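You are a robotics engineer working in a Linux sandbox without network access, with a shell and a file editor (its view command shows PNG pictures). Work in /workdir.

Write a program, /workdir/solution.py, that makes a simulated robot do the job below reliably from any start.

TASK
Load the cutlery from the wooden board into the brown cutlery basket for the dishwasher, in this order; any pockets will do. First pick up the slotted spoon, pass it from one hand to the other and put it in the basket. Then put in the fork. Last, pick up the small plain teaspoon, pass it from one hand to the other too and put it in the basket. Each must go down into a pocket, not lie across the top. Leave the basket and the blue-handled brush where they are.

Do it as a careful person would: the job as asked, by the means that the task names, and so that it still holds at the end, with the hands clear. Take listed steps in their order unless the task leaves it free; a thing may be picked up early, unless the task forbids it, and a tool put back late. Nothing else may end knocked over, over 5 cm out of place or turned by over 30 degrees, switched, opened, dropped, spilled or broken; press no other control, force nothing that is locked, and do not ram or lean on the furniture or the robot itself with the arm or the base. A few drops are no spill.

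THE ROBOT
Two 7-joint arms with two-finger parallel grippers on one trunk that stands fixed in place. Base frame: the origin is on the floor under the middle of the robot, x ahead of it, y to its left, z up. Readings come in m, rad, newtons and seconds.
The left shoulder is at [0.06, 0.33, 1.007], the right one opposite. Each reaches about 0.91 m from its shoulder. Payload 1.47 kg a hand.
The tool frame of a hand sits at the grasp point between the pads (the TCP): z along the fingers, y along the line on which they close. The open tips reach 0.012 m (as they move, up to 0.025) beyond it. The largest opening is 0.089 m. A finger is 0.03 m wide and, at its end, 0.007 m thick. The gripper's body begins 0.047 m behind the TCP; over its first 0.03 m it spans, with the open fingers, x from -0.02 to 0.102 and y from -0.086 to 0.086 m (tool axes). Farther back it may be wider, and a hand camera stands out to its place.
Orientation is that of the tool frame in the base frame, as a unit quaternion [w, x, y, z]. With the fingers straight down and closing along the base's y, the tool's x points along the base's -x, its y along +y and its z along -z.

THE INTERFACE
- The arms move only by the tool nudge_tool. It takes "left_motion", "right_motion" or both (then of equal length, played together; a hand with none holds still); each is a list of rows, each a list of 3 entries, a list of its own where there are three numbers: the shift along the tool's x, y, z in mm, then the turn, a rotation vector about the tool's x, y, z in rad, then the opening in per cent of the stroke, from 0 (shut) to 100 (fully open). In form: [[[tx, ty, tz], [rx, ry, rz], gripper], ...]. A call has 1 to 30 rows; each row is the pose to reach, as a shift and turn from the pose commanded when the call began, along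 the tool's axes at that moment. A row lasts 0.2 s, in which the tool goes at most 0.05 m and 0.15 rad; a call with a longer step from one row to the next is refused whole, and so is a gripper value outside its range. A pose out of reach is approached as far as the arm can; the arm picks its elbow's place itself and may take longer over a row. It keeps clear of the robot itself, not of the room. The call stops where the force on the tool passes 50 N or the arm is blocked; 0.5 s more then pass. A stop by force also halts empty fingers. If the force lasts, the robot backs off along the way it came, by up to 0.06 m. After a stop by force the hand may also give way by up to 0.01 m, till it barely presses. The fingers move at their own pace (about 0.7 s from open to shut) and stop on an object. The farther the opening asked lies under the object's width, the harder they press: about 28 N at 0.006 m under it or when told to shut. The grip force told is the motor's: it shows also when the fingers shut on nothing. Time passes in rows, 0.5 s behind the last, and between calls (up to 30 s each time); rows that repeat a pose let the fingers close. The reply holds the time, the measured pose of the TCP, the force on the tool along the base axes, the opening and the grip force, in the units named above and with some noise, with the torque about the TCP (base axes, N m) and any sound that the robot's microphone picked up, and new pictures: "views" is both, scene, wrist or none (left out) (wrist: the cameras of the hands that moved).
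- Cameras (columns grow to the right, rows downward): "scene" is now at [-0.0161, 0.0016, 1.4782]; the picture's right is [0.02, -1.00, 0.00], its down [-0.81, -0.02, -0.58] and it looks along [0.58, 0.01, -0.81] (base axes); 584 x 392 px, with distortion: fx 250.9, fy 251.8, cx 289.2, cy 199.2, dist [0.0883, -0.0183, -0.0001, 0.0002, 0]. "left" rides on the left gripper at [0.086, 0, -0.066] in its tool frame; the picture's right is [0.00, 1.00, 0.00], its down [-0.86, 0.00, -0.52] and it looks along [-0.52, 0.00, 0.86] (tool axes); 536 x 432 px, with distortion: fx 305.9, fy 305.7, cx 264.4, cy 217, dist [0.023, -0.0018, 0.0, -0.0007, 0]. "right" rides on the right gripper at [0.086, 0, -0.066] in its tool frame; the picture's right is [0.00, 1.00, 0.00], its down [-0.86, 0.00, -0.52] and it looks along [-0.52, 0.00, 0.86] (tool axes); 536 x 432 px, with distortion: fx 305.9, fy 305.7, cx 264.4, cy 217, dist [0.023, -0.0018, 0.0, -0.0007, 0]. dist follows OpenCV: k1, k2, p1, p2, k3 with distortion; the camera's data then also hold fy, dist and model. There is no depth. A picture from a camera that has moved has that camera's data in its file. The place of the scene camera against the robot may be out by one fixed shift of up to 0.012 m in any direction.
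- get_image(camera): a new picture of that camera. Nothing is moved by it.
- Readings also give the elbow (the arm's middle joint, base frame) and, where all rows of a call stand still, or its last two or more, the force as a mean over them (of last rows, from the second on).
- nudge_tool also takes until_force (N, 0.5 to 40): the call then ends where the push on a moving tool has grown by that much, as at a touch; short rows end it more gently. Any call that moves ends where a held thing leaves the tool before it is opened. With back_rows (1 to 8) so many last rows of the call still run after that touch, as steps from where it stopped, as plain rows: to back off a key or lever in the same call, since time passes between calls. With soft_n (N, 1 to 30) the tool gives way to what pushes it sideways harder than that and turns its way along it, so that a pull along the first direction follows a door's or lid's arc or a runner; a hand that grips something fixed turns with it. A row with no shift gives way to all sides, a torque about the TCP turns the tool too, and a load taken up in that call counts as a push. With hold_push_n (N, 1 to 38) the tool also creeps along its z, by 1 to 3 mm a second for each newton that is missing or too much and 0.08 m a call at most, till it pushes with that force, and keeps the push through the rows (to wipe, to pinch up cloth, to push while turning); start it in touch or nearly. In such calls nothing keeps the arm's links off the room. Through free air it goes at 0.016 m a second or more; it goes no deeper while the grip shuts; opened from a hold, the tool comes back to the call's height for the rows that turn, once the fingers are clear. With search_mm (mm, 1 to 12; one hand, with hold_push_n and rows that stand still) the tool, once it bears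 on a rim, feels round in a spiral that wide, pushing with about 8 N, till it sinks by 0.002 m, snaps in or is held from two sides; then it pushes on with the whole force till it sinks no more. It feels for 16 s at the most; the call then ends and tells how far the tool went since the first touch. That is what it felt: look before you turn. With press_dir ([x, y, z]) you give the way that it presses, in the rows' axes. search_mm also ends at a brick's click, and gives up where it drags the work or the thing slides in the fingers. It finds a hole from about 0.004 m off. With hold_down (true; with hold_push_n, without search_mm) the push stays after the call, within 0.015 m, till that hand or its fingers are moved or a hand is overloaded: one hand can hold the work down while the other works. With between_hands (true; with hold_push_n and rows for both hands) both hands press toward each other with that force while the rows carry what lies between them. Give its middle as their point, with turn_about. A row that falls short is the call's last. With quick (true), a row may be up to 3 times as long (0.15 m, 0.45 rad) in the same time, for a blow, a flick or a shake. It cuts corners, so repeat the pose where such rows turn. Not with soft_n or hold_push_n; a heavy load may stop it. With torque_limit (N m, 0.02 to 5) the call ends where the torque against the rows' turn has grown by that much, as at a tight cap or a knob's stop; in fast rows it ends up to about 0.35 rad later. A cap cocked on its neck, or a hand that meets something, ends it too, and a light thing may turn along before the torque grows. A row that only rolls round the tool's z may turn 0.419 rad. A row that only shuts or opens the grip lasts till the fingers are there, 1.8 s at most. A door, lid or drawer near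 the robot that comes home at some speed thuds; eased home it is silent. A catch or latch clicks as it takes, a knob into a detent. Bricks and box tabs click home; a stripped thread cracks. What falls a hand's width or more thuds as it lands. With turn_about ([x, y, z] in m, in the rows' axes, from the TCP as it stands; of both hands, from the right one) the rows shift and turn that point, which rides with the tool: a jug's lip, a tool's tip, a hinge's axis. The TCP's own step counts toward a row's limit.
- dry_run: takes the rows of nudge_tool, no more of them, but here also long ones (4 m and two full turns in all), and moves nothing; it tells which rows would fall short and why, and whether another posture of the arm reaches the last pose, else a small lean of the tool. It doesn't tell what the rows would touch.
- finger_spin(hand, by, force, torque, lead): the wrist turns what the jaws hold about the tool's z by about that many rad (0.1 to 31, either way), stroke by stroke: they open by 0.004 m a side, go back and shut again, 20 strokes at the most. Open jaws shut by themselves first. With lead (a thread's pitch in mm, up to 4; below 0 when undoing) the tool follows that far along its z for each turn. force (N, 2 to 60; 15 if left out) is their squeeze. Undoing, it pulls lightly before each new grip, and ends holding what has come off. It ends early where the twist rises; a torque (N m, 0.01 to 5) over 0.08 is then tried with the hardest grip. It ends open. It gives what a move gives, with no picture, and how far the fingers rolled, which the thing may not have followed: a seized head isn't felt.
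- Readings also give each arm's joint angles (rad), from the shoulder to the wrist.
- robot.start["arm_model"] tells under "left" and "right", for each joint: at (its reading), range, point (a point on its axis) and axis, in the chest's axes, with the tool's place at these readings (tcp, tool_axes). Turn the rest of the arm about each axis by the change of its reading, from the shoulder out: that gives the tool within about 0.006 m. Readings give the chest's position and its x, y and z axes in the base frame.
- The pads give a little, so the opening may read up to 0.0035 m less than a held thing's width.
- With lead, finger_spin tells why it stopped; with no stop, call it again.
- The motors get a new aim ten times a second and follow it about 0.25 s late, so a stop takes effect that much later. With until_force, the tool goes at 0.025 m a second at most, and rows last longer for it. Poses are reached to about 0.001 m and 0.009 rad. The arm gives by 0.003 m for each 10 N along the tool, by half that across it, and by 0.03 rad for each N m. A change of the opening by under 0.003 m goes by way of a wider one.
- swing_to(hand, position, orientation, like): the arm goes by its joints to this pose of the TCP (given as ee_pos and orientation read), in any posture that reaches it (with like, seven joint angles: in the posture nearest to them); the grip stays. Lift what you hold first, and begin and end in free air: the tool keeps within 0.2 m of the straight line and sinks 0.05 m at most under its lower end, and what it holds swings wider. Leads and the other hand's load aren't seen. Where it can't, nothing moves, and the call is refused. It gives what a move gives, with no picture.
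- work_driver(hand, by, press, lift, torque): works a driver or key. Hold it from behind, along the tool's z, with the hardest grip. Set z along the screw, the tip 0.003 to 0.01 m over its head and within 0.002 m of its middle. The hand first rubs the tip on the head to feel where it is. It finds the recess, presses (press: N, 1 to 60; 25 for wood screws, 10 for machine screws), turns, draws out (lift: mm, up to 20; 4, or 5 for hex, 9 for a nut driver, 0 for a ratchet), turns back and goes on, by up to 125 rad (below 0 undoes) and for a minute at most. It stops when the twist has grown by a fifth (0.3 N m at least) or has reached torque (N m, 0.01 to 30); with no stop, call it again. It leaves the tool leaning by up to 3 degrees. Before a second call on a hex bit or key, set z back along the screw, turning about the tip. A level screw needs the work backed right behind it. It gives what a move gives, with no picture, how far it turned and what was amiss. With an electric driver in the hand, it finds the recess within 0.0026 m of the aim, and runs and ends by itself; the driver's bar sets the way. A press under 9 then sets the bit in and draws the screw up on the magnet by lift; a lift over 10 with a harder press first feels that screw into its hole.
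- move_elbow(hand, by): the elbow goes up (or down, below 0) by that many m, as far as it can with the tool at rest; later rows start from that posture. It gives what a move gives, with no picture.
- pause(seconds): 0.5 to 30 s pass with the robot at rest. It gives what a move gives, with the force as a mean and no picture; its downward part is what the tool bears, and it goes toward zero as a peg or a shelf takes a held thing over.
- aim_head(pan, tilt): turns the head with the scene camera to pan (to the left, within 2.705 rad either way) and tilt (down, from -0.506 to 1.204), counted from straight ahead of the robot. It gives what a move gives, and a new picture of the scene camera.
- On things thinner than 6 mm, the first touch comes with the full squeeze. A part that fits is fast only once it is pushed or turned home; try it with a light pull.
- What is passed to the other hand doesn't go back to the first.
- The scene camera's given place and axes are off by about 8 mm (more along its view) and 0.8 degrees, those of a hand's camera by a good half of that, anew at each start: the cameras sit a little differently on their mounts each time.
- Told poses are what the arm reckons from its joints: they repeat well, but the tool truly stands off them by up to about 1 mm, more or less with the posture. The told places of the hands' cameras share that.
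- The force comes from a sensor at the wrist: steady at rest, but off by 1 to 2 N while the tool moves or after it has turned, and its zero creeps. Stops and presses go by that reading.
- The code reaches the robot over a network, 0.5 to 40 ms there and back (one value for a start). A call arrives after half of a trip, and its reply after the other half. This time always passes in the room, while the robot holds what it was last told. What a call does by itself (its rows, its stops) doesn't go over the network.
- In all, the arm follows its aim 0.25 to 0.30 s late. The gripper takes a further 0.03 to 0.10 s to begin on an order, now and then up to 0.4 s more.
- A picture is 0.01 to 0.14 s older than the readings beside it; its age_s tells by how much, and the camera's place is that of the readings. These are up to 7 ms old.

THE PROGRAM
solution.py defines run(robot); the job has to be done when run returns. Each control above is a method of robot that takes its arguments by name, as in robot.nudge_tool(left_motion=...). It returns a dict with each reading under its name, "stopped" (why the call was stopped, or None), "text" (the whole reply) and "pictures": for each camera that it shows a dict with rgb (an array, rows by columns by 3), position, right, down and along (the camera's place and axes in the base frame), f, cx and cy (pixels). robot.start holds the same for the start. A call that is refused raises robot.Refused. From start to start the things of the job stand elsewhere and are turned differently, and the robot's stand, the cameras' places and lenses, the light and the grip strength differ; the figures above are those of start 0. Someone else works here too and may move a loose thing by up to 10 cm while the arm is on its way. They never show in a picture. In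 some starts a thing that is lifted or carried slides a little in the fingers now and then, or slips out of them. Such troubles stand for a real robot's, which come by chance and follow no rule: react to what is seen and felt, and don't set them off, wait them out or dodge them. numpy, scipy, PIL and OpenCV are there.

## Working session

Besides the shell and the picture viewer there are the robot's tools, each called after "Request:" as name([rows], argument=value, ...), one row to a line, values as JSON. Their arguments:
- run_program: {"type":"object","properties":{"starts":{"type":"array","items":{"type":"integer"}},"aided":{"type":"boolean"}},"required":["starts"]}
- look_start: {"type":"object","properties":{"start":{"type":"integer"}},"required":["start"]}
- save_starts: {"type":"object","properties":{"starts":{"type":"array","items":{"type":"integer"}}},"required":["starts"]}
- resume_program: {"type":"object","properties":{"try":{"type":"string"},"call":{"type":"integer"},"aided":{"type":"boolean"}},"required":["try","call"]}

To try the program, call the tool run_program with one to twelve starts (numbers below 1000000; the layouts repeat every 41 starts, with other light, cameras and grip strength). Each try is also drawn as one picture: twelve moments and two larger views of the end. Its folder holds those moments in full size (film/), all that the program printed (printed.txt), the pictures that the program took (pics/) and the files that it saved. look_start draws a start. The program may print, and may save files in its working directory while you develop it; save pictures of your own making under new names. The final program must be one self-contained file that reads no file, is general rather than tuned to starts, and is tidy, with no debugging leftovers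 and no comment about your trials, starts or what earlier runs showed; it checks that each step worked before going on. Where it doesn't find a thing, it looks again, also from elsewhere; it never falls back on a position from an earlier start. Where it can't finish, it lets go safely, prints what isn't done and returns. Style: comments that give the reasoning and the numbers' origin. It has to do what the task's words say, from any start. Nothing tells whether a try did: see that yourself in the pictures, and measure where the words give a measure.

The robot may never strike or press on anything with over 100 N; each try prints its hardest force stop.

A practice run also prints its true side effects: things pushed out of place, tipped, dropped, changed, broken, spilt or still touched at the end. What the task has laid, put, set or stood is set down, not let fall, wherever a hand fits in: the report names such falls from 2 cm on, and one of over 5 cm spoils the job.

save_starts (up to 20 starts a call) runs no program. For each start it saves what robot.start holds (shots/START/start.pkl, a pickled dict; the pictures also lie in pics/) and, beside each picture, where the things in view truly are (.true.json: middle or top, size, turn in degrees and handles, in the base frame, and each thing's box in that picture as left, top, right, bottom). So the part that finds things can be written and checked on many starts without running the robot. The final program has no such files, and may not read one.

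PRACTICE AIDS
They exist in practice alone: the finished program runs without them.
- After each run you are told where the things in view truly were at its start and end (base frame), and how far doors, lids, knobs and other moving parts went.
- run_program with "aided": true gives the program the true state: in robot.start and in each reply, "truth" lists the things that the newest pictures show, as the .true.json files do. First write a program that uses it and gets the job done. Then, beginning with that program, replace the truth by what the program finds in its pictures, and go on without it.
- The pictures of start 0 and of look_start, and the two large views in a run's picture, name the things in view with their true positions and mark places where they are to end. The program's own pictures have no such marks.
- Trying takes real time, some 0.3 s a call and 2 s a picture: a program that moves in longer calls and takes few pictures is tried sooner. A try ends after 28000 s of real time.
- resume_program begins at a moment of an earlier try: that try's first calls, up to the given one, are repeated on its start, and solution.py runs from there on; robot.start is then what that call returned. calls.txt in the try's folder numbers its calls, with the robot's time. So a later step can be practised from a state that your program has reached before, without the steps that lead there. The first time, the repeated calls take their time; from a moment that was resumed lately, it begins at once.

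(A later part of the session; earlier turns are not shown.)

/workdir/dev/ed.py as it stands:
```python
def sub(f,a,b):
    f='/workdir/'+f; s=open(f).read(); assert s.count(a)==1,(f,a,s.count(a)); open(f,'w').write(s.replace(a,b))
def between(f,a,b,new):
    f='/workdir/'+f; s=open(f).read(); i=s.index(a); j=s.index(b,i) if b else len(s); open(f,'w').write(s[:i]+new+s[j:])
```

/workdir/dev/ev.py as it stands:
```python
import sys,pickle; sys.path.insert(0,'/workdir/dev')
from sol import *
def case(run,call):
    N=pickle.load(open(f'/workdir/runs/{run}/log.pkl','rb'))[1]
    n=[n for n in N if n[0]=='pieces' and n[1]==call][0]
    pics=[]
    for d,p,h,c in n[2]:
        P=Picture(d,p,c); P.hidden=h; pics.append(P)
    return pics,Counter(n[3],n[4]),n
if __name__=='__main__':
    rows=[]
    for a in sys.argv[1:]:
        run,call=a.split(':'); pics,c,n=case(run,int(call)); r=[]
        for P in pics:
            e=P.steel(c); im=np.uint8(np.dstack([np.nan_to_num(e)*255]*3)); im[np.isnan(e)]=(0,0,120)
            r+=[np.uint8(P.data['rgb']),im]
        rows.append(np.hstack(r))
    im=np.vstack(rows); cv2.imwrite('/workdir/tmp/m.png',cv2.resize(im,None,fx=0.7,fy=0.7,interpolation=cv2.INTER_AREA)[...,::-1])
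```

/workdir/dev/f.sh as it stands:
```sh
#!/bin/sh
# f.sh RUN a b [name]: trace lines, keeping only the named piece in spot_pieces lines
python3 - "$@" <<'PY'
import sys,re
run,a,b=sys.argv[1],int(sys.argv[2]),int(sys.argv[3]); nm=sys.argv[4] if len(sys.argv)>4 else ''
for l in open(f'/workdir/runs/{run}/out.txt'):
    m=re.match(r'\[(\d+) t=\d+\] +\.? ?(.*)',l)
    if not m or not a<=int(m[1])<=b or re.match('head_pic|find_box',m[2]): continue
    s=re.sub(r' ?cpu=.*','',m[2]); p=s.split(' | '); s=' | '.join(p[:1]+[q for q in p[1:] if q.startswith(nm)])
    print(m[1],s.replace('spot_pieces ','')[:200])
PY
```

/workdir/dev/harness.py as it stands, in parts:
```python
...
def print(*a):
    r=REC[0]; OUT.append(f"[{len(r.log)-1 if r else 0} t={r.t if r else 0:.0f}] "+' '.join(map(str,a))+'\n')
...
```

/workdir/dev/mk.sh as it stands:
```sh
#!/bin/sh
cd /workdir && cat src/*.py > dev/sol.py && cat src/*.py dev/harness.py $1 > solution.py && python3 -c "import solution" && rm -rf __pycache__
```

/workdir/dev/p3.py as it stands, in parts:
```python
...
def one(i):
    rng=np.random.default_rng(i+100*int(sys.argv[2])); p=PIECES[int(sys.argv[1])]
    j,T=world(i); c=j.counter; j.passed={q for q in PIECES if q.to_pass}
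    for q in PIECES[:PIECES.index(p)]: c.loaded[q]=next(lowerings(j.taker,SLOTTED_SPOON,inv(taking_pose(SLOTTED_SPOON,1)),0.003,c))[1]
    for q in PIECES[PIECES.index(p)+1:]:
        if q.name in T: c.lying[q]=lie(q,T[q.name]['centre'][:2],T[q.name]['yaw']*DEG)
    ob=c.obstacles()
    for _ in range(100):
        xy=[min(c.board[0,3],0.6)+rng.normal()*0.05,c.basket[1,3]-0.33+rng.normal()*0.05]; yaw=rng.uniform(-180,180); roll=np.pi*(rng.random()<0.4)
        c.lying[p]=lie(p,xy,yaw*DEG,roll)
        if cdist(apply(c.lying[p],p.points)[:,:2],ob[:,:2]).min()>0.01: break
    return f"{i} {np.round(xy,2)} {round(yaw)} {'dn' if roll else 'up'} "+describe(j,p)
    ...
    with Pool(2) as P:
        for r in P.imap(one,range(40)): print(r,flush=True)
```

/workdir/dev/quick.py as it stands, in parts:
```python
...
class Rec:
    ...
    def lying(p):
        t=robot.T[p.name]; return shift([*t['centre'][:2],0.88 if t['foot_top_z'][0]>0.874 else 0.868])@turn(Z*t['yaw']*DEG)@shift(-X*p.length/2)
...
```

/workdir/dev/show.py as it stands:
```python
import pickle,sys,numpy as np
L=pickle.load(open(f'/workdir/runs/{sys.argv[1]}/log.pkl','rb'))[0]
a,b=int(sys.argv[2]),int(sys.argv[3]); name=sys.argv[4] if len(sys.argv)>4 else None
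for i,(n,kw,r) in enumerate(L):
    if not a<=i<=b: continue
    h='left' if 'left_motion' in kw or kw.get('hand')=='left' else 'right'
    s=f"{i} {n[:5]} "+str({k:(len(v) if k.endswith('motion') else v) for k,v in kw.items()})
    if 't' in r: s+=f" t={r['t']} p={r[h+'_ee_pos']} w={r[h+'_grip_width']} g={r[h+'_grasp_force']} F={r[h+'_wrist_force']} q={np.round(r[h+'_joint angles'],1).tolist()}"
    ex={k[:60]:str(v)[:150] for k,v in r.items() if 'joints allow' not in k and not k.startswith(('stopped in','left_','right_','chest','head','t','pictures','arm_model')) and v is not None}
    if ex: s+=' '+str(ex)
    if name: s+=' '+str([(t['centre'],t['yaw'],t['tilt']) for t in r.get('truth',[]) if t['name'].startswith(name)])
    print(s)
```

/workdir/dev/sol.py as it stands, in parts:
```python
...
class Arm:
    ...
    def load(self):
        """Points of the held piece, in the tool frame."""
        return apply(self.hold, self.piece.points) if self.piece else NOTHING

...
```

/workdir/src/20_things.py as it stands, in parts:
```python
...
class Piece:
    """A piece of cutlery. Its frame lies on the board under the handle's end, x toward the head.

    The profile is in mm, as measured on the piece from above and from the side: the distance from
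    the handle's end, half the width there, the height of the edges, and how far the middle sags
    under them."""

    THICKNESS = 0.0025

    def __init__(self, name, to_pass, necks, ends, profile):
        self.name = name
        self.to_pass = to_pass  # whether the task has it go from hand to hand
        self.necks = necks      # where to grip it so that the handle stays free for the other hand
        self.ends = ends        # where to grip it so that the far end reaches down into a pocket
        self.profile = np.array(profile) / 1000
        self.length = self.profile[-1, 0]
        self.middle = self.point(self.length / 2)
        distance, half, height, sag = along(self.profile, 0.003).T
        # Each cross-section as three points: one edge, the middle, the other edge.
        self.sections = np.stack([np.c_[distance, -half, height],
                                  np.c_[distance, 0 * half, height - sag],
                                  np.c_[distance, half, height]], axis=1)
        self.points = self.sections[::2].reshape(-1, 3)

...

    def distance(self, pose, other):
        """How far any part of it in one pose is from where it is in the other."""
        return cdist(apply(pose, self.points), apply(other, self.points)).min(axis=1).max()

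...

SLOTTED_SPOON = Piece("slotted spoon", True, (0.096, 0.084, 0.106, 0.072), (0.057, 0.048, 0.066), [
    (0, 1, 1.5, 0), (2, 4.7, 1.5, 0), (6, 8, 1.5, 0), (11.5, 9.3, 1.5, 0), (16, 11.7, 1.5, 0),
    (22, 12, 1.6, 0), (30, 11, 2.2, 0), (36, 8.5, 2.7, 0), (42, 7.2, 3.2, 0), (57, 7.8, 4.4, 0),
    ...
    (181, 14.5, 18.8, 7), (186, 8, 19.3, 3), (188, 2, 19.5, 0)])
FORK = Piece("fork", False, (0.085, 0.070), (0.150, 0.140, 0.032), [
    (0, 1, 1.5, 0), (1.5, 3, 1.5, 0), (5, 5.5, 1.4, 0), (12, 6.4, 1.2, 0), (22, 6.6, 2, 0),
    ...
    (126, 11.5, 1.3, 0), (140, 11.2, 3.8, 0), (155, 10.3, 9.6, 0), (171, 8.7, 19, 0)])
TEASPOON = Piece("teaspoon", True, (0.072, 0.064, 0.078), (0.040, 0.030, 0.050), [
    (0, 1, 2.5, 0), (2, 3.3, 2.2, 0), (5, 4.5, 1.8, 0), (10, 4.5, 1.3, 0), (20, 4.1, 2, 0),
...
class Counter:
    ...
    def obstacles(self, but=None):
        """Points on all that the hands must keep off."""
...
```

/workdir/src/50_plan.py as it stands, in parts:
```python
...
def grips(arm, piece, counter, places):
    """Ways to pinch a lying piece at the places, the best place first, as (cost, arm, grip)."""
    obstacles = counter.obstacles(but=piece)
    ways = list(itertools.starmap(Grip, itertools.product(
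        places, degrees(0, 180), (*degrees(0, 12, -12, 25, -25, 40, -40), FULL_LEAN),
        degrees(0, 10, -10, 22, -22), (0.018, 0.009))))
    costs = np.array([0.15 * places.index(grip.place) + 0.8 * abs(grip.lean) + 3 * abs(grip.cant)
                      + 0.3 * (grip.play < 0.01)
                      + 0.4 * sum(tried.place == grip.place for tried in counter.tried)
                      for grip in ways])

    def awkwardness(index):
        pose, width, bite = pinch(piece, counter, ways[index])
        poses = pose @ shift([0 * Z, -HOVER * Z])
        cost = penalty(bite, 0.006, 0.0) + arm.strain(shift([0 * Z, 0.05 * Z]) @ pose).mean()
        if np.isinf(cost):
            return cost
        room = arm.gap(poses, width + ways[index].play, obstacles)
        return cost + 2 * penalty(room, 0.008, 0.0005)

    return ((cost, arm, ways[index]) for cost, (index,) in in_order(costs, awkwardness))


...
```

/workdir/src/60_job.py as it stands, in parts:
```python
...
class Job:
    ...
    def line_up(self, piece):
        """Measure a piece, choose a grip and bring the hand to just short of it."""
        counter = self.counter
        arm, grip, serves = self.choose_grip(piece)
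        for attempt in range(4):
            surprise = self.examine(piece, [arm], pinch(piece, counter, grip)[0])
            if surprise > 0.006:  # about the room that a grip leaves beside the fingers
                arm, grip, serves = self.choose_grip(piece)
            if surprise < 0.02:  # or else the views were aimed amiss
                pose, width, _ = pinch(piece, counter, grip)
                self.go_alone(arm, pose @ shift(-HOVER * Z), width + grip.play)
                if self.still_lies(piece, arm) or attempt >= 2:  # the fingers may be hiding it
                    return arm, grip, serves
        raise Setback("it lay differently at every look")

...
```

```bash
cd /workdir; sh dev/f.sh 034_start33 55 126 slot; sh dev/f.sh 034_start12 78 113 slot; python3 - <<'E'
import sys; sys.path.insert(0,'dev')
from ed import *
sub('src/20_things.py','''SLOTTED_SPOON = Piece("slotted spoon", True, (0.096, 0.084, 0.106, 0.072), (0.057, 0.048, 0.066), [
''','''SLOTTED_SPOON = Piece("slotted spoon", True, (96, 84, 106, 72), (57, 157, 48, 66), [
''')
sub('src/20_things.py','(0.085, 0.070), (0.150, 0.140, 0.032)','(85, 70), (150, 140, 32)')
sub('src/20_things.py','(0.072, 0.064, 0.078), (0.040, 0.030, 0.050)','(72, 64, 78), (40, 30, 50)')
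sub('src/20_things.py','''    The profile is in mm, as measured on the piece from above and from the side: the distance from
    the handle's end, half the width there, the height of the edges, and how far the middle sags
    under them."""''','''    The profile is in mm, as measured on the piece from above and from the side: the distance from
    the handle's end, half the width there, the height of the edges, and how far the middle sags
    under them. The places to grip it are such distances too: `necks` leave the handle free for the
    other hand, and `ends` let the far end reach down into a pocket."""''')
sub('src/20_things.py','''        self.necks = necks      # where to grip it so that the handle stays free for the other hand
        self.ends = ends        # where to grip it so that the far end reaches down into a pocket
''','''        self.necks, self.ends = ([place / 1000 for place in places] for places in (necks, ends))
''')
E
sh dev/mk.sh; cd dev; sed -i 's/P.imap(one,range(40))/P.imap(one,eval(sys.argv[3]))/; s/rng=np.random.default_rng(i+100\*int(sys.argv\[2\])); /rng=np.random.default_rng(i+1000*int(sys.argv[2])); i%=41; /' p3.py; python3 p3.py 0 0 "[a+41*k for a in (3,26,28,32,33,37,39) for k in range(4)]"
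```

```text
55 slotted spoon: it slipped out of the left hand
56 release left asked 0.0
63 views 1 | slot [585, -188, 888] yaw -20 pitch -0 roll -0 err [-4, -1, 3] -3 tilt 176
73 views 2 | slot [589, -186, 889] yaw -17 pitch 4 roll 179 err [0, 1, 4] -0 tilt 176
73 choose_grip left place 0.096 side/lean/cant [0.0, 25.0, 0.0] play 0.018
82 views 2 | slot [587, -187, 887] yaw -18 pitch -9 roll -0 err [-2, 0, 2] -1 tilt 176
82 choose_grip left place 0.096 side/lean/cant [0.0, 25.0, 0.0] play 0.018
88 views 2 | slot [588, -188, 889] yaw -17 pitch 3 roll 178 err [-1, -1, 4] -0 tilt 176
88 choose_grip left place 0.096 side/lean/cant [0.0, 25.0, 0.0] play 0.018
94 views 2 | slot [587, -187, 887] yaw -17 pitch -8 roll -0 err [-2, 0, 2] -0 tilt 176
94 choose_grip left place 0.096 side/lean/cant [0.0, 25.0, 0.0] play 0.018
100 views 2 | slot [589, -188, 889] yaw -17 pitch 3 roll 178 err [0, -1, 4] -0 tilt 176
100 choose_grip left place 0.096 side/lean/cant [0.0, 25.0, 0.0] play 0.018
100 slotted spoon: it lay differently at every look
101 release left asked 71.0
102 choose_grip left place 0.096 side/lean/cant [0.0, 25.0, 0.0] play 0.018
108 views 2 | slot [587, -187, 888] yaw -17 pitch -8 roll -0 err [-2, 0, 3] -0 tilt 176
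108 choose_grip left place 0.096 side/lean/cant [0.0, 25.0, 0.0] play 0.018
114 views 2 | slot [588, -188, 890] yaw -17 pitch 3 roll 178 err [-1, -1, 5] -0 tilt 176
114 choose_grip left place 0.096 side/lean/cant [0.0, 25.0, 0.0] play 0.018
120 views 2 | slot [589, -188, 888] yaw -17 pitch 3 roll 178 err [0, -1, 3] -0 tilt 176
123 still_lies True
124 touch left hit=False left [1, 0, 0] w=27.5
125 touch left hit=True left [0, 0, 10] w=27.5
126 take left slotted spoon w=9.6 at [591, -188, 910]
78 slotted spoon: it slipped out of the left hand
79 release left asked 0.0
86 views 1 | slot [573, 25, 886] yaw 65 pitch -0 roll 0 err [-2, -3, 7] 0 tilt 175
96 views 2 | slot [574, 27, 883] yaw 65 pitch 4 roll 178 err [-1, -1, 4] 0 tilt 175
96 choose_grip left place 0.157 side/lean/cant [0.0, 0.0, 0.0] play 0.018
104 views 2 | slot [573, 27, 883] yaw 65 pitch 4 roll 179 err [-2, -1, 4] 0 tilt 175
107 still_lies True
108 touch left hit=False left [0, 0, 0] w=65.9
109 touch left hit=True left [1, 0, 10] w=65.9
111 release left asked 38.5
111 slotted spoon: the left hand did not get the part that it went for
112 release left asked 56.5
113 choose_grip left place 0.157 side/lean/cant [180.0, 0.0, 0.0] play 0.018
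3 [ 0.58 -0.24] -8 dn l 0.048 [180 -25   0] low 0.5 short 1 tilt 10
3 [ 0.67 -0.22] -34 up l 0.048 [ 0 25  0] low 0.5 short 1 tilt 10
3 [ 0.66 -0.28] -13 up 0.096 REST [ 0.59 -0.23] -0 cpu 1+0 -> l 0.057 [180 -40   0] low 0.3 short 1 tilt 10
3 [ 0.6  -0.22] 172 dn l 0.157 [180  25   0] low 0.0 short -0 tilt 0
26 [ 0.5  -0.23] -156 up l 0.157 [ 0  0 10] low 0.2 short -0 tilt 10
26 [ 0.67 -0.04] -69 dn 0.096 REST [ 0.54 -0.2 ] -0 cpu 2+0 -> l 0.057 [ 0 55  0] low 0.2 short 1 tilt 10
26 [ 0.63 -0.02] -8 up l 0.057 [ 0 25  0] low 0.9 short 13 tilt 10
26 [ 0.65 -0.04] 127 dn l 0.157 [180   0  22] low 0.1 short 0 tilt 0
28 [ 0.64 -0.18] 167 dn l 0.157 [  0 -25   0] low 0.1 short 0 tilt 0
28 [ 0.66 -0.1 ] 84 dn 0.084 REST [ 0.59 -0.2 ] 140 cpu 1+1 -> l 0.157 [180  25   0] low 0.3 short -0 tilt 0
28 [ 0.69 -0.19] 9 dn 0.106 REST [ 0.64 -0.2 ] -0 cpu 1+0 -> l 0.057 [180 -40   0] low 0.3 short 1 tilt 10
28 [ 0.62 -0.2 ] -168 up l 0.157 [  0 -40   0] low 0.1 short 0 tilt 0
32 [ 0.57 -0.26] 168 up l 0.157 [180  25   0] low 0.2 short -0 tilt 0
32 [ 0.55 -0.23] -151 dn 0.106 REST [ 0.59 -0.24] 160 cpu 1+1 -> l 0.157 [180  25   0] low 0.2 short 0 tilt 0
32 [ 0.55 -0.2 ] 160 dn l 0.157 [  0 -12   0] low 0.1 short 0 tilt 10
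32 [ 0.62 -0.24] -50 up l 0.048 [ 0 25  0] low 0.9 short 13 tilt 10
33 [ 0.62 -0.24] 147 dn l 0.157 [180  25   0] low 0.0 short 0 tilt 0
33 [ 0.56 -0.22] -179 up l 0.157 [180  25   0] low 0.2 short -0 tilt 0
33 [ 0.65 -0.31] 16 up NOGRIP
33 [ 0.68 -0.27] 164 up l 0.157 [180  40   0] low 0.1 short 0 tilt 0
37 [ 0.65 -0.07] 173 dn l 0.157 [180   0   0] low 0.1 short -0 tilt 0
37 [ 0.63 -0.03] -24 up l 0.157 [  0  12 -10] low 0.5 short -0 tilt 10
37 [ 0.48 -0.06] 69 up l 0.157 [180   0   0] low 0.5 short 0 tilt 10
37 [ 0.59 -0.21] -53 dn l 0.048 [ 0 25  0] low 0.2 short 1 tilt 10
39 [ 0.7  -0.03] 106 dn l 0.157 [180  12   0] low 0.2 short 0 tilt 10
39 [ 0.62 -0.1 ] 45 dn 0.096 REST [ 0.54 -0.17] 0 cpu 1+0 -> l 0.048 [ 0 40  0] low 0.2 short 1 tilt 10
39 [ 0.72 -0.09] 101 up l 0.157 [180  40   0] low 0.1 short -0 tilt 0
39 [ 0.63 -0.08] 52 up l 0.157 [  0  12 -10] low 0.5 short -0 tilt 10
```

```bash
cd /workdir; python3 - <<'E'
import sys; sys.path.insert(0,'dev')
from ed import *
sub('src/20_things.py','''    def distance(self, pose, other):''','''    def has_bowl_at(self, distance):
        return np.interp(distance, *self.profile[:, [0, 3]].T) > 0

    def distance(self, pose, other):''')
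sub('src/50_plan.py','''    obstacles = counter.obstacles(but=piece)
    ways = list(''','''    obstacles = counter.obstacles(but=piece)
    overturned = counter.lying[piece][2, 2] < 0.5  # then the tips tend to ride up a bowl's back
    ways = list(''')
sub('src/50_plan.py','''                      + 0.3 * (grip.play < 0.01)
''','''                      + 0.3 * (grip.play < 0.01) + 3 * overturned * piece.has_bowl_at(grip.place)
''')
sub('src/60_job.py','if surprise < 0.02:','if surprise < 0.03:')
E
awk 'length>100' src/*.py; sh dev/mk.sh dev/x_gap.py
```

```text
(no output)
```

Request:
run_program(starts=[76,3,14,22,32,28,37,12], aided=true)

```text
start 76: the program ran to its end; ended at 298 s after 165 calls; force stops 0; side effects: slotted spoon was dropped, not set down; slotted spoon was let fall 17 cm into its place; picture: runs/035_start76/film.png
truly, at the start (base frame, m): slotted spoon middle [0.423, -0.339, 0.89], turned 67.0 degrees; cutlery basket middle [0.593, 0.253, 0.934], turned -116.0 degrees; fork middle [0.615, -0.149, 0.89], turned -98.0 degrees; teaspoon middle [0.57, -0.36, 0.887], turned 0.0 degrees
truly, at the end (base frame, m): slotted spoon middle [0.563, 0.321, 0.947], turned -58.0 degrees; cutlery basket middle [0.593, 0.253, 0.934], turned -116.0 degrees; fork middle [0.615, -0.149, 0.89], turned -98.0 degrees; teaspoon middle [0.57, -0.36, 0.887], turned 0.0 degrees
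truly, parts that move: right bench cupboard door turns from 0 (shut) to 108 (open) degrees: 0 at the start, 0 to 0 on the way, 0 at the end; red stop button slides from 0 (shut) to 4 (open) mm: -0 at the start, -0 to -0 on the way, -0 at the end; green wash button slides from 0 (shut) to 4 (open) mm: -0 at the start, -0 to -0 on the way, -0 at the end; belt switch turns from 0 (shut) to 50 (open) degrees: 0 at the start, 0 to 0 on the way, 0 at the end; top bench drawer unit drawer slides from 0 (shut) to 475 (open) mm: 0 at the start, 0 to 0 on the way, 0 at the end

start 3: the program ran to its end; ended at 587 s after 361 calls; force stops 0; side effects: none; picture: runs/035_start3/film.png
truly, at the start (base frame, m): slotted spoon middle [0.587, -0.244, 0.89], turned 153.0 degrees; cutlery basket middle [0.585, 0.101, 0.934], turned 79.0 degrees; fork middle [0.641, -0.099, 0.89], turned -6.0 degrees; teaspoon middle [0.62, -0.359, 0.887], turned 0.0 degrees
truly, at the end (base frame, m): slotted spoon middle [0.634, 0.128, 0.95], turned 17.0 degrees; cutlery basket middle [0.59, 0.108, 0.934], turned 77.0 degrees; fork middle [0.628, 0.077, 0.959], turned 76.0 degrees; teaspoon middle [0.643, -0.346, 0.887], turned 1.0 degrees
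truly, parts that move: right bench cupboard door turns from 0 (shut) to 108 (open) degrees: 0 at the start, 0 to 0 on the way, 0 at the end; top bench drawer unit drawer slides from 0 (shut) to 475 (open) mm: 0 at the start, 0 to 0 on the way, 0 at the end; left bench cupboard door turns from 0 (shut) to 108 (open) degrees: 0 at the start, 0 to 0 on the way, 0 at the end

start 14: the program ran to its end; ended at 441 s after 250 calls; force stops 0; side effects: none; picture: runs/035_start14/film.png
truly, at the start (base frame, m): slotted spoon middle [0.679, -0.111, 0.89], turned -175.0 degrees; cutlery basket middle [0.633, 0.431, 0.934], turned 22.0 degrees; fork middle [0.51, 0.025, 0.89], turned -74.0 degrees; teaspoon middle [0.673, -0.17, 0.887], turned 0.0 degrees
truly, at the end (base frame, m): slotted spoon middle [0.651, 0.29, 0.952], turned 50.0 degrees; cutlery basket middle [0.633, 0.431, 0.934], turned 22.0 degrees; fork middle [0.622, 0.591, 0.933], turned 139.0 degrees; teaspoon middle [0.565, 0.481, 0.94], turned -56.0 degrees
truly, parts that move: left bench cupboard door turns from 0 (shut) to 108 (open) degrees: 0 at the start, 0 to 0 on the way, 0 at the end; top bench drawer unit drawer slides from 0 (shut) to 475 (open) mm: 0 at the start, 0 to 0 on the way, 0 at the end; green wash button slides from 0 (shut) to 4 (open) mm: -0 at the start, -0 to -0 on the way, -0 at the end; belt switch turns from 0 (shut) to 50 (open) degrees: 0 at the start, 0 to 0 on the way, 0 at the end; red stop button slides from 0 (shut) to 4 (open) mm: -0 at the start, -0 to -0 on the way, -0 at the end; main switch turns from 0 (shut) to 90 (open) degrees: 0 at the start, 0 to 0 on the way, 0 at the end; second bench drawer unit drawer slides from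 0 (shut) to 475 (open) mm: 0 at the start, 0 to 0 on the way, 0 at the end

start 22: the program ran to its end; ended at 432 s after 240 calls; force stops 0; side effects: none; picture: runs/035_start22/film.png
truly, at the start (base frame, m): slotted spoon middle [0.528, -0.172, 0.89], turned 151.0 degrees; cutlery basket middle [0.575, 0.277, 0.934], turned -125.0 degrees; fork middle [0.556, -0.052, 0.89], turned -4.0 degrees; teaspoon middle [0.57, -0.268, 0.887], turned 0.0 degrees
truly, at the end (base frame, m): slotted spoon middle [0.601, 0.213, 0.952], turned 26.0 degrees; cutlery basket middle [0.575, 0.277, 0.934], turned -125.0 degrees; fork middle [0.569, 0.309, 0.956], turned -77.0 degrees; teaspoon middle [0.482, 0.41, 0.94], turned -100.0 degrees
truly, parts that move: right bench cupboard door turns from 0 (shut) to 108 (open) degrees: 0 at the start, 0 to 0 on the way, 0 at the end; top bench drawer unit drawer slides from 0 (shut) to 475 (open) mm: 0 at the start, 0 to 0 on the way, 0 at the end; left bench cupboard door turns from 0 (shut) to 108 (open) degrees: 0 at the start, 0 to 0 on the way, 0 at the end; second bench drawer unit drawer slides from 0 (shut) to 475 (open) mm: 0 at the start, 0 to 0 on the way, 0 at the end

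start 32: the program ran to its end; ended at 404 s after 270 calls; force stops 0; side effects: none; picture: runs/035_start32/film.png
truly, at the start (base frame, m): slotted spoon middle [0.622, -0.261, 0.89], turned 30.0 degrees; cutlery basket middle [0.657, 0.161, 0.934], turned 163.0 degrees; fork middle [0.599, -0.13, 0.89], turned -2.0 degrees; teaspoon middle [0.62, -0.369, 0.887], turned 0.0 degrees
truly, at the end (base frame, m): slotted spoon middle [0.619, 0.203, 0.951], turned 27.0 degrees; cutlery basket middle [0.657, 0.161, 0.934], turned 163.0 degrees; fork middle [0.595, 0.028, 0.959], turned -20.0 degrees; teaspoon middle [0.64, -0.364, 0.887], turned 2.0 degrees
truly, parts that move: top bench drawer unit drawer slides from 0 (shut) to 475 (open) mm: 0 at the start, 0 to 0 on the way, 0 at the end; left bench cupboard door turns from 0 (shut) to 108 (open) degrees: 0 at the start, 0 to 0 on the way, 0 at the end; right bench cupboard door turns from 0 (shut) to 108 (open) degrees: 0 at the start, 0 to 0 on the way, 0 at the end

start 28: the program ran to its end; ended at 494 s after 279 calls; force stops 0; side effects: none; picture: runs/035_start28/film.png
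truly, at the start (base frame, m): slotted spoon middle [0.556, -0.186, 0.89], turned 180.0 degrees; cutlery basket middle [0.603, 0.21, 0.934], turned 1.0 degrees; fork middle [0.547, -0.072, 0.89], turned -1.0 degrees; teaspoon middle [0.67, -0.328, 0.887], turned 0.0 degrees
truly, at the end (base frame, m): slotted spoon middle [0.661, 0.186, 0.964], turned 44.0 degrees; cutlery basket middle [0.603, 0.21, 0.934], turned 1.0 degrees; fork middle [0.584, 0.16, 0.959], turned 1.0 degrees; teaspoon middle [0.566, 0.248, 0.935], turned 93.0 degrees
truly, parts that move: right bench cupboard door turns from 0 (shut) to 108 (open) degrees: 0 at the start, 0 to 0 on the way, 0 at the end; top bench drawer unit drawer slides from 0 (shut) to 475 (open) mm: 0 at the start, 0 to 0 on the way, 0 at the end; left bench cupboard door turns from 0 (shut) to 108 (open) degrees: 0 at the start, 0 to 0 on the way, 0 at the end; second bench drawer unit drawer slides from 0 (shut) to 475 (open) mm: 0 at the start, 0 to 0 on the way, 0 at the end

start 37: the program ran to its end; ended at 807 s after 499 calls; force stops 0; side effects: none; picture: runs/035_start37/film.png
truly, at the start (base frame, m): slotted spoon middle [0.56, -0.217, 0.89], turned -32.0 degrees; cutlery basket middle [0.664, 0.234, 0.934], turned -65.0 degrees; fork middle [0.59, -0.108, 0.89], turned 0.0 degrees; teaspoon middle [0.67, -0.338, 0.887], turned 0.0 degrees
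truly, at the end (base frame, m): slotted spoon middle [0.569, 0.26, 0.957], turned 3.0 degrees; cutlery basket middle [0.664, 0.234, 0.934], turned -65.0 degrees; fork middle [0.626, 0.151, 0.946], turned -103.0 degrees; teaspoon middle [0.465, -0.005, 0.871], turned -15.0 degrees
truly, parts that move: left bench cupboard door turns from 0 (shut) to 108 (open) degrees: 0 at the start, 0 to 0 on the way, 0 at the end; right bench cupboard door turns from 0 (shut) to 108 (open) degrees: 0 at the start, 0 to 0 on the way, 0 at the end; top bench drawer unit drawer slides from 0 (shut) to 475 (open) mm: 0 at the start, 0 to 0 on the way, 0 at the end; second bench drawer unit drawer slides from 0 (shut) to 475 (open) mm: 0 at the start, 0 to 0 on the way, 0 at the end; red stop button slides from 0 (shut) to 4 (open) mm: -0 at the start, -0 to -0 on the way, -0 at the end; green wash button slides from 0 (shut) to 4 (open) mm: -0 at the start, -0 to -0 on the way, -0 at the end; belt switch turns from 0 (shut) to 50 (open) degrees: 0 at the start, 0 to 0 on the way, 0 at the end; main switch turns from 0 (shut) to 90 (open) degrees: 0 at the start, 0 to 0 on the way, 0 at the end

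start 12: the program ran to its end; ended at 189 s after 108 calls; force stops 0; side effects: none; picture: runs/035_start12/film.png
truly, at the start (base frame, m): slotted spoon middle [0.589, -0.048, 0.89], turned 178.0 degrees; cutlery basket middle [0.581, 0.311, 0.934], turned -85.0 degrees; fork middle [0.461, -0.033, 0.89], turned 93.0 degrees; teaspoon middle [0.567, -0.22, 0.887], turned 0.0 degrees; large wooden board middle [0.587, -0.21, 0.874], turned -90.0 degrees
truly, at the end (base frame, m): slotted spoon middle [0.627, 0.335, 0.965], turned -85.0 degrees; cutlery basket middle [0.581, 0.311, 0.934], turned -85.0 degrees; fork middle [0.461, -0.033, 0.89], turned 93.0 degrees; teaspoon middle [0.567, -0.22, 0.887], turned 0.0 degrees
truly, parts that move: left bench cupboard door turns from 0 (shut) to 108 (open) degrees: 0 at the start, 0 to 0 on the way, 0 at the end; top bench drawer unit drawer slides from 0 (shut) to 475 (open) mm: 0 at the start, 0 to 0 on the way, 0 at the end; second bench drawer unit drawer slides from 0 (shut) to 475 (open) mm: 0 at the start, 0 to 0 on the way, 0 at the end; red stop button slides from 0 (shut) to 4 (open) mm: -0 at the start, -0 to -0 on the way, -0 at the end; green wash button slides from 0 (shut) to 4 (open) mm: -0 at the start, -0 to -0 on the way, -0 at the end; belt switch turns from 0 (shut) to 50 (open) degrees: 0 at the start, 0 to 0 on the way, 0 at the end
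```

```bash
cd /workdir; for s in 76 3 32 37 12; do echo "== $s"; grep -v "  \. " runs/035_start$s/out.txt | sed 's/ t=[0-9]*\]//' | cut -c1-130 | head -30; done; sh dev/f.sh 035_start76 50 90 slot
```

```text
== 76
[46 slotted spoon: it slipped out of the right hand
[84 GAP along slotted spoon 87
[118 slotted spoon: it slipped out of the left hand
[163 slotted spoon: not confirmed; it fell over the basket and lies nowhere else
[163 fork: found no way to g
[163 fork: found no way to g
[163 fork: found no way to g
[163 fork: found no way to g
[163 fork: found no way to g
[163 fork: found no way to g
[165 Not done: loading the fork, the teaspoon
[165 END cpu 80
== 3
[44 slotted spoon: the right hand shut on nothing
[63 GAP none
[83 slotted spoon: it slipped out of the right hand
[130 slotted spoon: in the basket
[150 GAP none
[172 fork: it slipped out of the right hand
[198 fork: it slipped out of the right hand
[239 fork: in the basket
[258 GAP none
[282 teaspoon: no hand fitted round it
[301 teaspoon: no hand fitted round it
[318 teaspoon: no hand fitted round it
[335 teaspoon: no hand fitted round it
[341 teaspoon: no hand fitted round it
[358 teaspoon: no hand fitted round it
[361 Not done: loading the teaspoon
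[361 END cpu 102
== 32
[43 GAP none
[63 slotted spoon: it slipped out of the right hand
[110 slotted spoon: in the basket
[129 GAP none
[162 fork: in the basket
[181 GAP none
[183 teaspoon: it slipped out of the right hand
[211 GAP none
[225 teaspoon: found no way to get at it
[233 teaspoon: found no way to get at it
[241 teaspoon: found no way to get at it
[249 teaspoon: found no way to get at it
[257 teaspoon: found no way to get at it
[265 teaspoon: found no way to get at it
[270 Not done: loading the teaspoon
[270 END cpu 73
== 37
[50 GAP end slotted spoon 25
[115 slotted spoon: in the basket
[139 GAP end fork 8
[182 fork: in the basket
[201 teaspoon: it slipped out of the right hand
[234 GAP across teaspoon 19
[276 teaspoon: it slipped out of the left hand
[312 teaspoon: it is not where it was
[333 teaspoon: it is not where it was
[377 teaspoon: it is not where it was
[406 teaspoon: it is not where it was
[431 teaspoon: no hand fitted round it
[437 teaspoon: it is not where it was
[497 teaspoon: not confirmed; it fell over the basket and lies nowhere else
[499 END cpu 136
== 12
[43 slotted spoon: the right hand shut on nothing
[67 GAP along slotted spoon 69
[105 slotted spoon: in the basket
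[105 fork: found no way to g
[105 fork: found no way to g
[105 fork: found no way to g
[105 fork: found no way to g
[105 fork: found no way to g
[105 fork: found no way to g
[108 Not done: loading the fork, the teaspoon
[108 END cpu 46
51 views 1 | slot [420, -348, 886] yaw 67 pitch 0 roll -0 err [0, -1, -4] -0 tilt 0
59 views 2 | slot [419, -348, 889] yaw 67 pitch -1 roll 1 err [-1, -1, -1] -0 tilt 0
67 views 2 | slot [420, -348, 887] yaw 67 pitch -0 roll 0 err [0, -1, -3] -0 tilt 0
74 views 2 | slot [420, -347, 885] yaw 67 pitch -1 roll 1 err [0, 0, -5] -0 tilt 0
77 touch right hit=True left [0, 0, 12] w=27.6
78 take right slotted spoon w=10.8 at [421, -345, 906]
82 touch right hit=True left [-1, 0, 10] w=10.3
84 GAP along slotted spoon 87
87 views 1 | slot [652, -36, 876] yaw 10 pitch 0 roll 0 err [-2, -1, -2] 0 tilt 0
```

```bash
cd /workdir; sh dev/f.sh 035_start76 90 119 slot; python3 dev/show.py 035_start76 108 118 | cut -c1-200; sh dev/f.sh 035_start37 276 440 teas; python3 dev/ev.py 035_start37:312 035_start37:333 035_start37:377
```

```text
98 views 2 | slot [653, -33, 871] yaw 10 pitch -2 roll 2 err [-1, 2, -7] -0 tilt 0
98 choose_grip left place 0.096 side/lean/cant [0.0, 12.0, 0.0] play 0.018
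106 views 2 | slot [654, -34, 875] yaw 10 pitch -0 roll 1 err [0, 1, -3] -0 tilt 0
106 choose_grip left place 0.157 side/lean/cant [0.0, 25.0, 0.0] play 0.018
109 still_lies True
110 touch left hit=False left [-1, 0, 0] w=66.0
111 touch left hit=True left [0, 1, 10] w=66.0
112 take left slotted spoon w=48.1 at [715, -23, 906]
113 lift at [715, -23, 976] F=[0.2, 0.1, 0.3]
113 turn_upright 
118 slotted spoon: it slipped out of the left hand
108 nudge {'left_motion': 7} t=190.8 p=[0.701, -0.0255, 0.931] w=0.066 g=0.1 F=[-1.6, 2.3, 3.0] q=[0.4, 0.8, 0.3, 1.2, -0.6, 1.0, 1.0]
109 get_i {'camera': 'left'}
110 nudge {'left_motion': 5, 'until_force': 3} t=192.9 p=[0.7123, -0.0243, 0.9137] w=0.066 g=0.0 F=[0.1, 0.0, -0.4] q=[0.4, 0.8, 0.2, 1.2, -0.6, 0.9, 1.0]
111 nudge {'left_motion': 8, 'until_force': 3} t=194.7 p=[0.7161, -0.0225, 0.9025] w=0.066 g=0.0 F=[0.2, 0.8, 0.6] q=[0.4, 0.8, 0.2, 1.2, -0.6, 0.9, 1.0] {'stopped': "stopped in row 6 (left hand): the
112 nudge {'left_motion': 5} t=196.2 p=[0.7148, -0.0233, 0.9055] w=0.0481 g=28.1 F=[0.6, -0.1, 0.2] q=[0.4, 0.8, 0.2, 1.2, -0.6, 0.9, 1.0]
113 nudge {'left_motion': 2} t=197.3 p=[0.7147, -0.0231, 0.9759] w=0.0481 g=27.7 F=[0.2, 0.1, 0.3] q=[0.4, 0.8, 0.3, 1.0, -0.5, 1.1, 1.0]
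114 dry_r {'left_motion': 22} {'every row is in reach': ''}
115 nudge {'left_motion': 23} t=202.7 p=[0.5958, 0.1553, 1.1817] w=0.0481 g=27.5 F=[1.8, -2.9, 1.2] q=[1.1, 0.6, -0.4, 1.7, -1.7, 1.9, 2.1]
116 get_i {'camera': 'scene'}
117 dry_r {'left_motion': 19} {'every row is in reach': ''}
118 nudge {'left_motion': 19} t=204.8 p=[0.5882, 0.1673, 1.192] w=0.0 g=23.0 F=[1.0, -2.3, 3.1] q=[1.0, 0.6, -0.4, 1.4, -1.4, 2.0, 1.8] {'stopped': 'stopped in row 7 (left hand): the held thing left t
276 teaspoon: it slipped out of the left hand
282 views 1 | teas [466, -3, 877] yaw -15 pitch 0 roll -0 err [1, 2, 6] -0 tilt 11
290 views 2
295 views 1
298 views 1 | teas [474, -9, 889] yaw -16 pitch 0 roll -0 err [9, -4, 18] -1 tilt 11
304 views 2 | teas [554, -29, 878] yaw 164 pitch 1 roll 0 err [89, -24, 7] 179 tilt 11
312 views 2
312 teaspoon: it is not where it was
317 views 1 | teas [553, -29, 877] yaw 164 pitch 0 roll 0 err [88, -24, 6] 179 tilt 11
325 views 2 | teas [555, -29, 877] yaw 165 pitch 1 roll 1 err [90, -24, 6] 180 tilt 11
333 views 2
333 teaspoon: it is not where it was
341 views 1 | teas [466, -4, 877] yaw -15 pitch 0 roll -0 err [1, 1, 6] -0 tilt 11
349 views 2
354 views 1
357 views 1 | teas [473, -10, 889] yaw -16 pitch -0 roll -0 err [8, -5, 18] -1 tilt 11
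363 views 2 | teas [466, -5, 877] yaw -15 pitch 1 roll -0 err [1, 0, 6] -0 tilt 11
363 choose_grip left place 0.072 side/lean/cant [0.0, 0.0, 0.0] play 0.018
371 views 2 | teas [553, -27, 878] yaw 166 pitch 1 roll 0 err [88, -22, 7] -179 tilt 11
377 views 2
377 teaspoon: it is not where it was
384 views 1
387 views 1
390 views 1 | teas [474, -9, 889] yaw -16 pitch 0 roll -0 err [9, -4, 18] -1 tilt 11
396 views 2 | teas [466, -5, 876] yaw -15 pitch 1 roll -1 err [1, 0, 5] -0 tilt 11
396 choose_grip left place 0.072 side/lean/cant [0.0, 0.0, 0.0] play 0.018
406 views 2
406 teaspoon: it is not where it was
413 views 1 | teas [466, -4, 877] yaw -15 pitch 0 roll -0 err [1, 1, 6] -0 tilt 11
423 views 2 | teas [552, -29, 876] yaw 164 pitch -1 roll 1 err [87, -24, 5] 179 tilt 11
431 views 2 | teas [554, -30, 876] yaw 165 pitch -1 roll -180 err [89, -25, 5] 180 tilt 11
431 teaspoon: no hand fitted round it
431 choose_grip left place 0.03 side/lean/cant [180.0, 0.0, 0.0] play 0.018
437 views 2
437 teaspoon: it is not where it was
```

View /workdir/tmp/m.png

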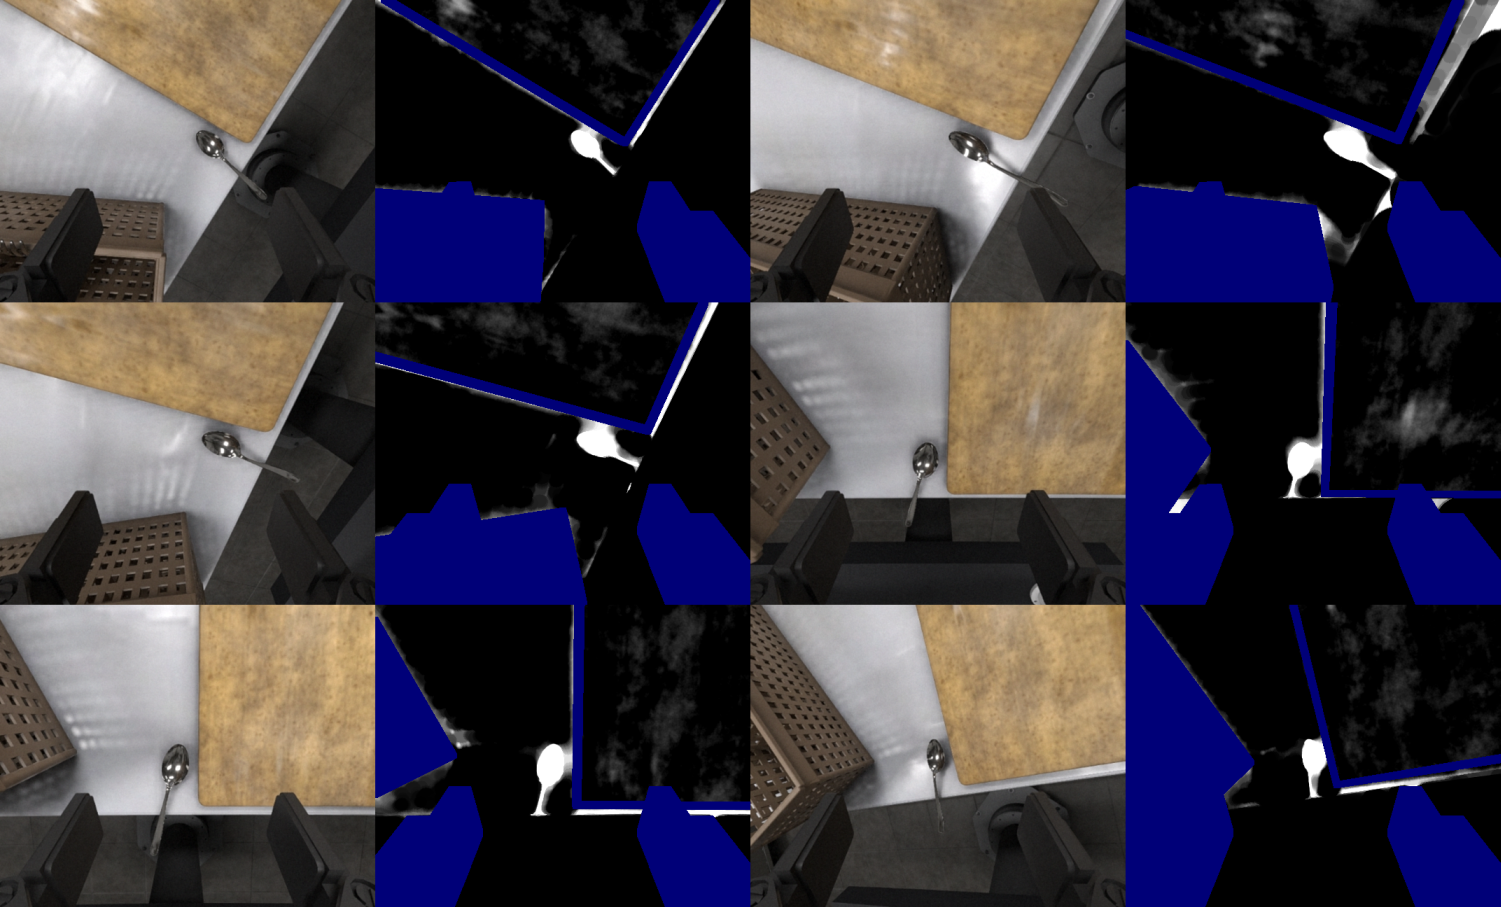

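```bash
cd /workdir; python3 - <<'E'
import glob,re,pickle,numpy as np
for f in sorted(glob.glob('runs/*/out.txt')):
    T=open(f).read().splitlines()
    for i,l in enumerate(T):
        if 'not confirmed' in l:
            s=[x for x in T[:i] if 'slipped' in x]
            if not s: continue
            k=int(re.match(r'\[(\d+)',s[-1])[1]); h='left' if 'left' in s[-1] else 'right'
            L=pickle.load(open(f[:-7]+'log.pkl','rb'))[0]; r=L[k][2]
            tk=[x for x in T[:i] if ' take ' in x][-1]
            print(f[5:-8],len(s),k,r[h+'_ee_pos'],'uf' if 'until_force' in L[k][1] else 'fast',tk[tk.index('take'):][:36],'INJ' if any(f'[{k-1} ' in x and 'INJECT' in x for x in T) else '',str(r['stopped'])[:22],len(L[k][1].get(h+'_motion',[])))
E
grep -l "not confirmed" runs/*/printed.txt; python3 - <<'E'
import pickle
L=pickle.load(open('/workdir/runs/035_start76/log.pkl','rb'))[0]
print(L[118][2]['text'][:900]); print(L[46][2]['stopped'])
E
sh dev/f.sh 035_start76 113 118 x; grep "^\[116" runs/035_start76/out.txt; ls runs/035_start76/pics/*scene.png
```

```text
022_start46 2 135 [0.5809, 0.5444, 1.2033] fast take left slotted spoon w=2.9 at [57 INJ None 18
022_start46 3 201 [0.5747, 0.6255, 1.2314] fast take left fork w=21.6 at [531, 253,  INJ None 20
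022_start58 3 117 [0.6059, 0.2824, 1.2097] fast take left slotted spoon w=3.0 at [62  None 13
023_start91 1 127 [0.3894, 0.4221, 1.1059] uf take left teaspoon w=3.6 at [532, 13  stopped in row 15 (lef 25
024_start93 2 150 [0.4662, 0.1756, 1.0995] uf take left teaspoon w=3.7 at [595, -5  stopped in row 15 (lef 25
029_start61 1 56 [0.5512, 0.1946, 1.0938] uf take left slotted spoon w=2.9 at [59  stopped in row 24 (lef 24
030_start73 6 329 [0.5753, 0.0286, 0.9954] uf take left teaspoon w=8.3 at [441, -1  stopped in row 12 (lef 18
032_start27 1 72 [0.6425, 0.2973, 1.0533] uf take left slotted spoon w=18.7 at [5  stopped in row 25 (lef 25
035_start37 2 276 [0.5402, 0.0683, 1.1793] fast take left teaspoon w=3.6 at [632, -1  stopped in row 10 (lef 11
035_start76 2 118 [0.5882, 0.1673, 1.192] fast take left slotted spoon w=48.1 at [7  stopped in row 7 (left 19
runs/025_start21/printed.txt
runs/026_start36/printed.txt
t: 204.8
left_ee_pos: [0.5882, 0.1673, 1.192]
left_orientation: [-0.488, 0.524, 0.369, 0.593]
left_wrist_force: [1.0, -2.3, 3.1]
left_ft_torque: [-0.48, 0.06, 0.23]
left_grip_width: 0.0
left_grasp_force: 23.0
left_joint angles: [1.026, 0.593, -0.38, 1.384, -1.396, 1.967, 1.817]
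left_elbow: [0.182, 0.1649, 1.2231]
right_ee_pos: [0.2793, -0.529, 1.2086]
right_orientation: [0.0, 1.0, -0.001, -0.002]
right_wrist_force: [-0.3, 0.4, -0.2]
right_ft_torque: [-0.06, -0.04, -0.01]
right_grip_width: 0.0888
right_grasp_force: 0.0
right_joint angles: [-0.195, -0.525, -0.321, 1.784, -0.168, 1.859, -0.522]
right_elbow: [-0.0451, -0.3259, 1.2848]
left joints allow a turn about the tool's z of: [4.887, -1.222]
chest position: [-0.0003, 0.0001, 1.007]
chest axes: [[1.0, 0.0, 0.0002], [0.0, 1.0, -0.0002], [-0.0002, 0.0002, 1.0]]
head pan, tilt: [0.0, 0.848]
stopped in row 7 (left hand): the held thing left
stopped in row 2 (right hand): the held thing left the tool; the commanded pose is now the measured one
113 lift at [715, -23, 976] F=[0.2, 0.1, 0.3]
113 turn_upright 
118 slotted spoon: it slipped out of the left hand
[116 t=203]   . head_picture  cpu=0.0
[116 t=203]   . find_box [314, 406, 999] yaw 136.1 seen 0.21 cpu=0.1
runs/035_start76/pics/000_scene.png
runs/035_start76/pics/009_scene.png
runs/035_start76/pics/141_scene.png
```

```bash
cd /workdir; sed -n 112,119p runs/035_start76/calls.txt; python3 - <<'E'
import pickle
L=pickle.load(open('/workdir/runs/035_start76/log.pkl','rb'))[0]
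for k in range(112,119): print(k,[(t['centre'],t['yaw'],t['tilt']) for t in L[k][2].get('truth',[]) if 'slot' in t['name']])
rows=L[118][1]['left_motion']
open('solution.py','w').write(f'''
def run(robot):
    r=robot.get_image(camera="left"); print([t for t in r["truth"] if "slot" in t["name"]])
    r=robot.nudge_tool(left_motion={rows[:4]},views="wrist"); print(r["t"],r["left_grip_width"],r["stopped"],[t for t in r["truth"] if "slot" in t["name"]])
    for k in range(4):
        r=robot.nudge_tool(left_motion={rows[:2]},views="wrist"); print(r["t"],r["left_grip_width"],r["stopped"],[t for t in r["truth"] if "slot" in t["name"]])
''')
E
```

```text
112 196.2 s nudge_tool
113 197.3 s nudge_tool
114 197.6 s dry_run
115 202.7 s nudge_tool
116 202.8 s get_image
117 203.0 s dry_run
118 204.8 s nudge_tool
119 204.9 s dry_run
112 [([0.653, -0.035, 0.879], 10.0, 0)]
113 [([0.653, -0.035, 0.95], 10.0, 0)]
114 [([0.653, -0.034, 0.95], 10.0, 0)]
115 [([0.61, 0.184, 1.122], -119.0, 94)]
116 [([0.61, 0.184, 1.122], -119.0, 94)]
117 [([0.61, 0.184, 1.122], -118.0, 94)]
118 [([0.563, 0.321, 0.947], -58.0, 59)]
```

Request:
resume_program(try="035_start76", call=115, aided=true)

```text
start 76: the program ran to its end; ended at 209 s after 6 calls; force stops 0; side effects: slotted spoon was dropped, not set down; slotted spoon was let fall 17 cm into its place; picture: runs/036_start76/film.png
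truly, at the start (base frame, m): slotted spoon middle [0.423, -0.339, 0.89], turned 67.0 degrees; cutlery basket middle [0.593, 0.253, 0.934], turned -116.0 degrees; fork middle [0.615, -0.149, 0.89], turned -98.0 degrees; teaspoon middle [0.57, -0.36, 0.887], turned 0.0 degrees
truly, at the end (base frame, m): slotted spoon middle [0.618, 0.198, 0.952], turned 124.0 degrees; cutlery basket middle [0.593, 0.253, 0.934], turned -116.0 degrees; fork middle [0.615, -0.149, 0.89], turned -98.0 degrees; teaspoon middle [0.57, -0.36, 0.887], turned 0.0 degrees
truly, parts that move: right bench cupboard door turns from 0 (shut) to 108 (open) degrees: 0 at the start, 0 to 0 on the way, 0 at the end
[{'name': 'slotted spoon', 'centre': [0.61, 0.184, 1.122], 'size': [0.188, 0.048, 0.02], 'yaw': -119.0, 'tilt': 94, 'foot_top_z': [1.027, 1.216]}]
204.5 0.0 stopped in row 4 (left hand): the held thing left the tool; the commanded pose is now the measured one [{'name': 'slotted spoon', 'centre': [0.618, 0.198, 0.952], 'size': [0.188, 0.048, 0.02], 'yaw': 124.0, 'tilt': 50, 'foot_top_z': [0.872, 1.032]}]
205.6 0.0 None [{'name': 'slotted spoon', 'centre': [0.618, 0.198, 0.952], 'size': [0.188, 0.048, 0.02], 'yaw': 124.0, 'tilt': 50, 'foot_top_z': [0.872, 1.032]}]
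206.5 0.0 None [{'name': 'slotted spoon', 'centre': [0.618, 0.198, 0.952], 'size': [0.188, 0.048, 0.02], 'yaw': 124.0, 'tilt': 50, 'foot_top_z': [0.872, 1.032]}]
207.6 0.0 None [{'name': 'slotted spoon', 'centre': [0.618, 0.198, 0.952], 'size': [0.188, 0.048, 0.02], 'yaw': 124.0, 'tilt': 50, 'foot_top_z': [0.872, 1.032]}]
208.6 0.0 None [{'name': 'slotted spoon', 'centre': [0.618, 0.198, 0.952], 'size': [0.188, 0.048, 0.02], 'yaw': 124.0, 'tilt': 50, 'foot_top_z': [0.872, 1.032]}]
```

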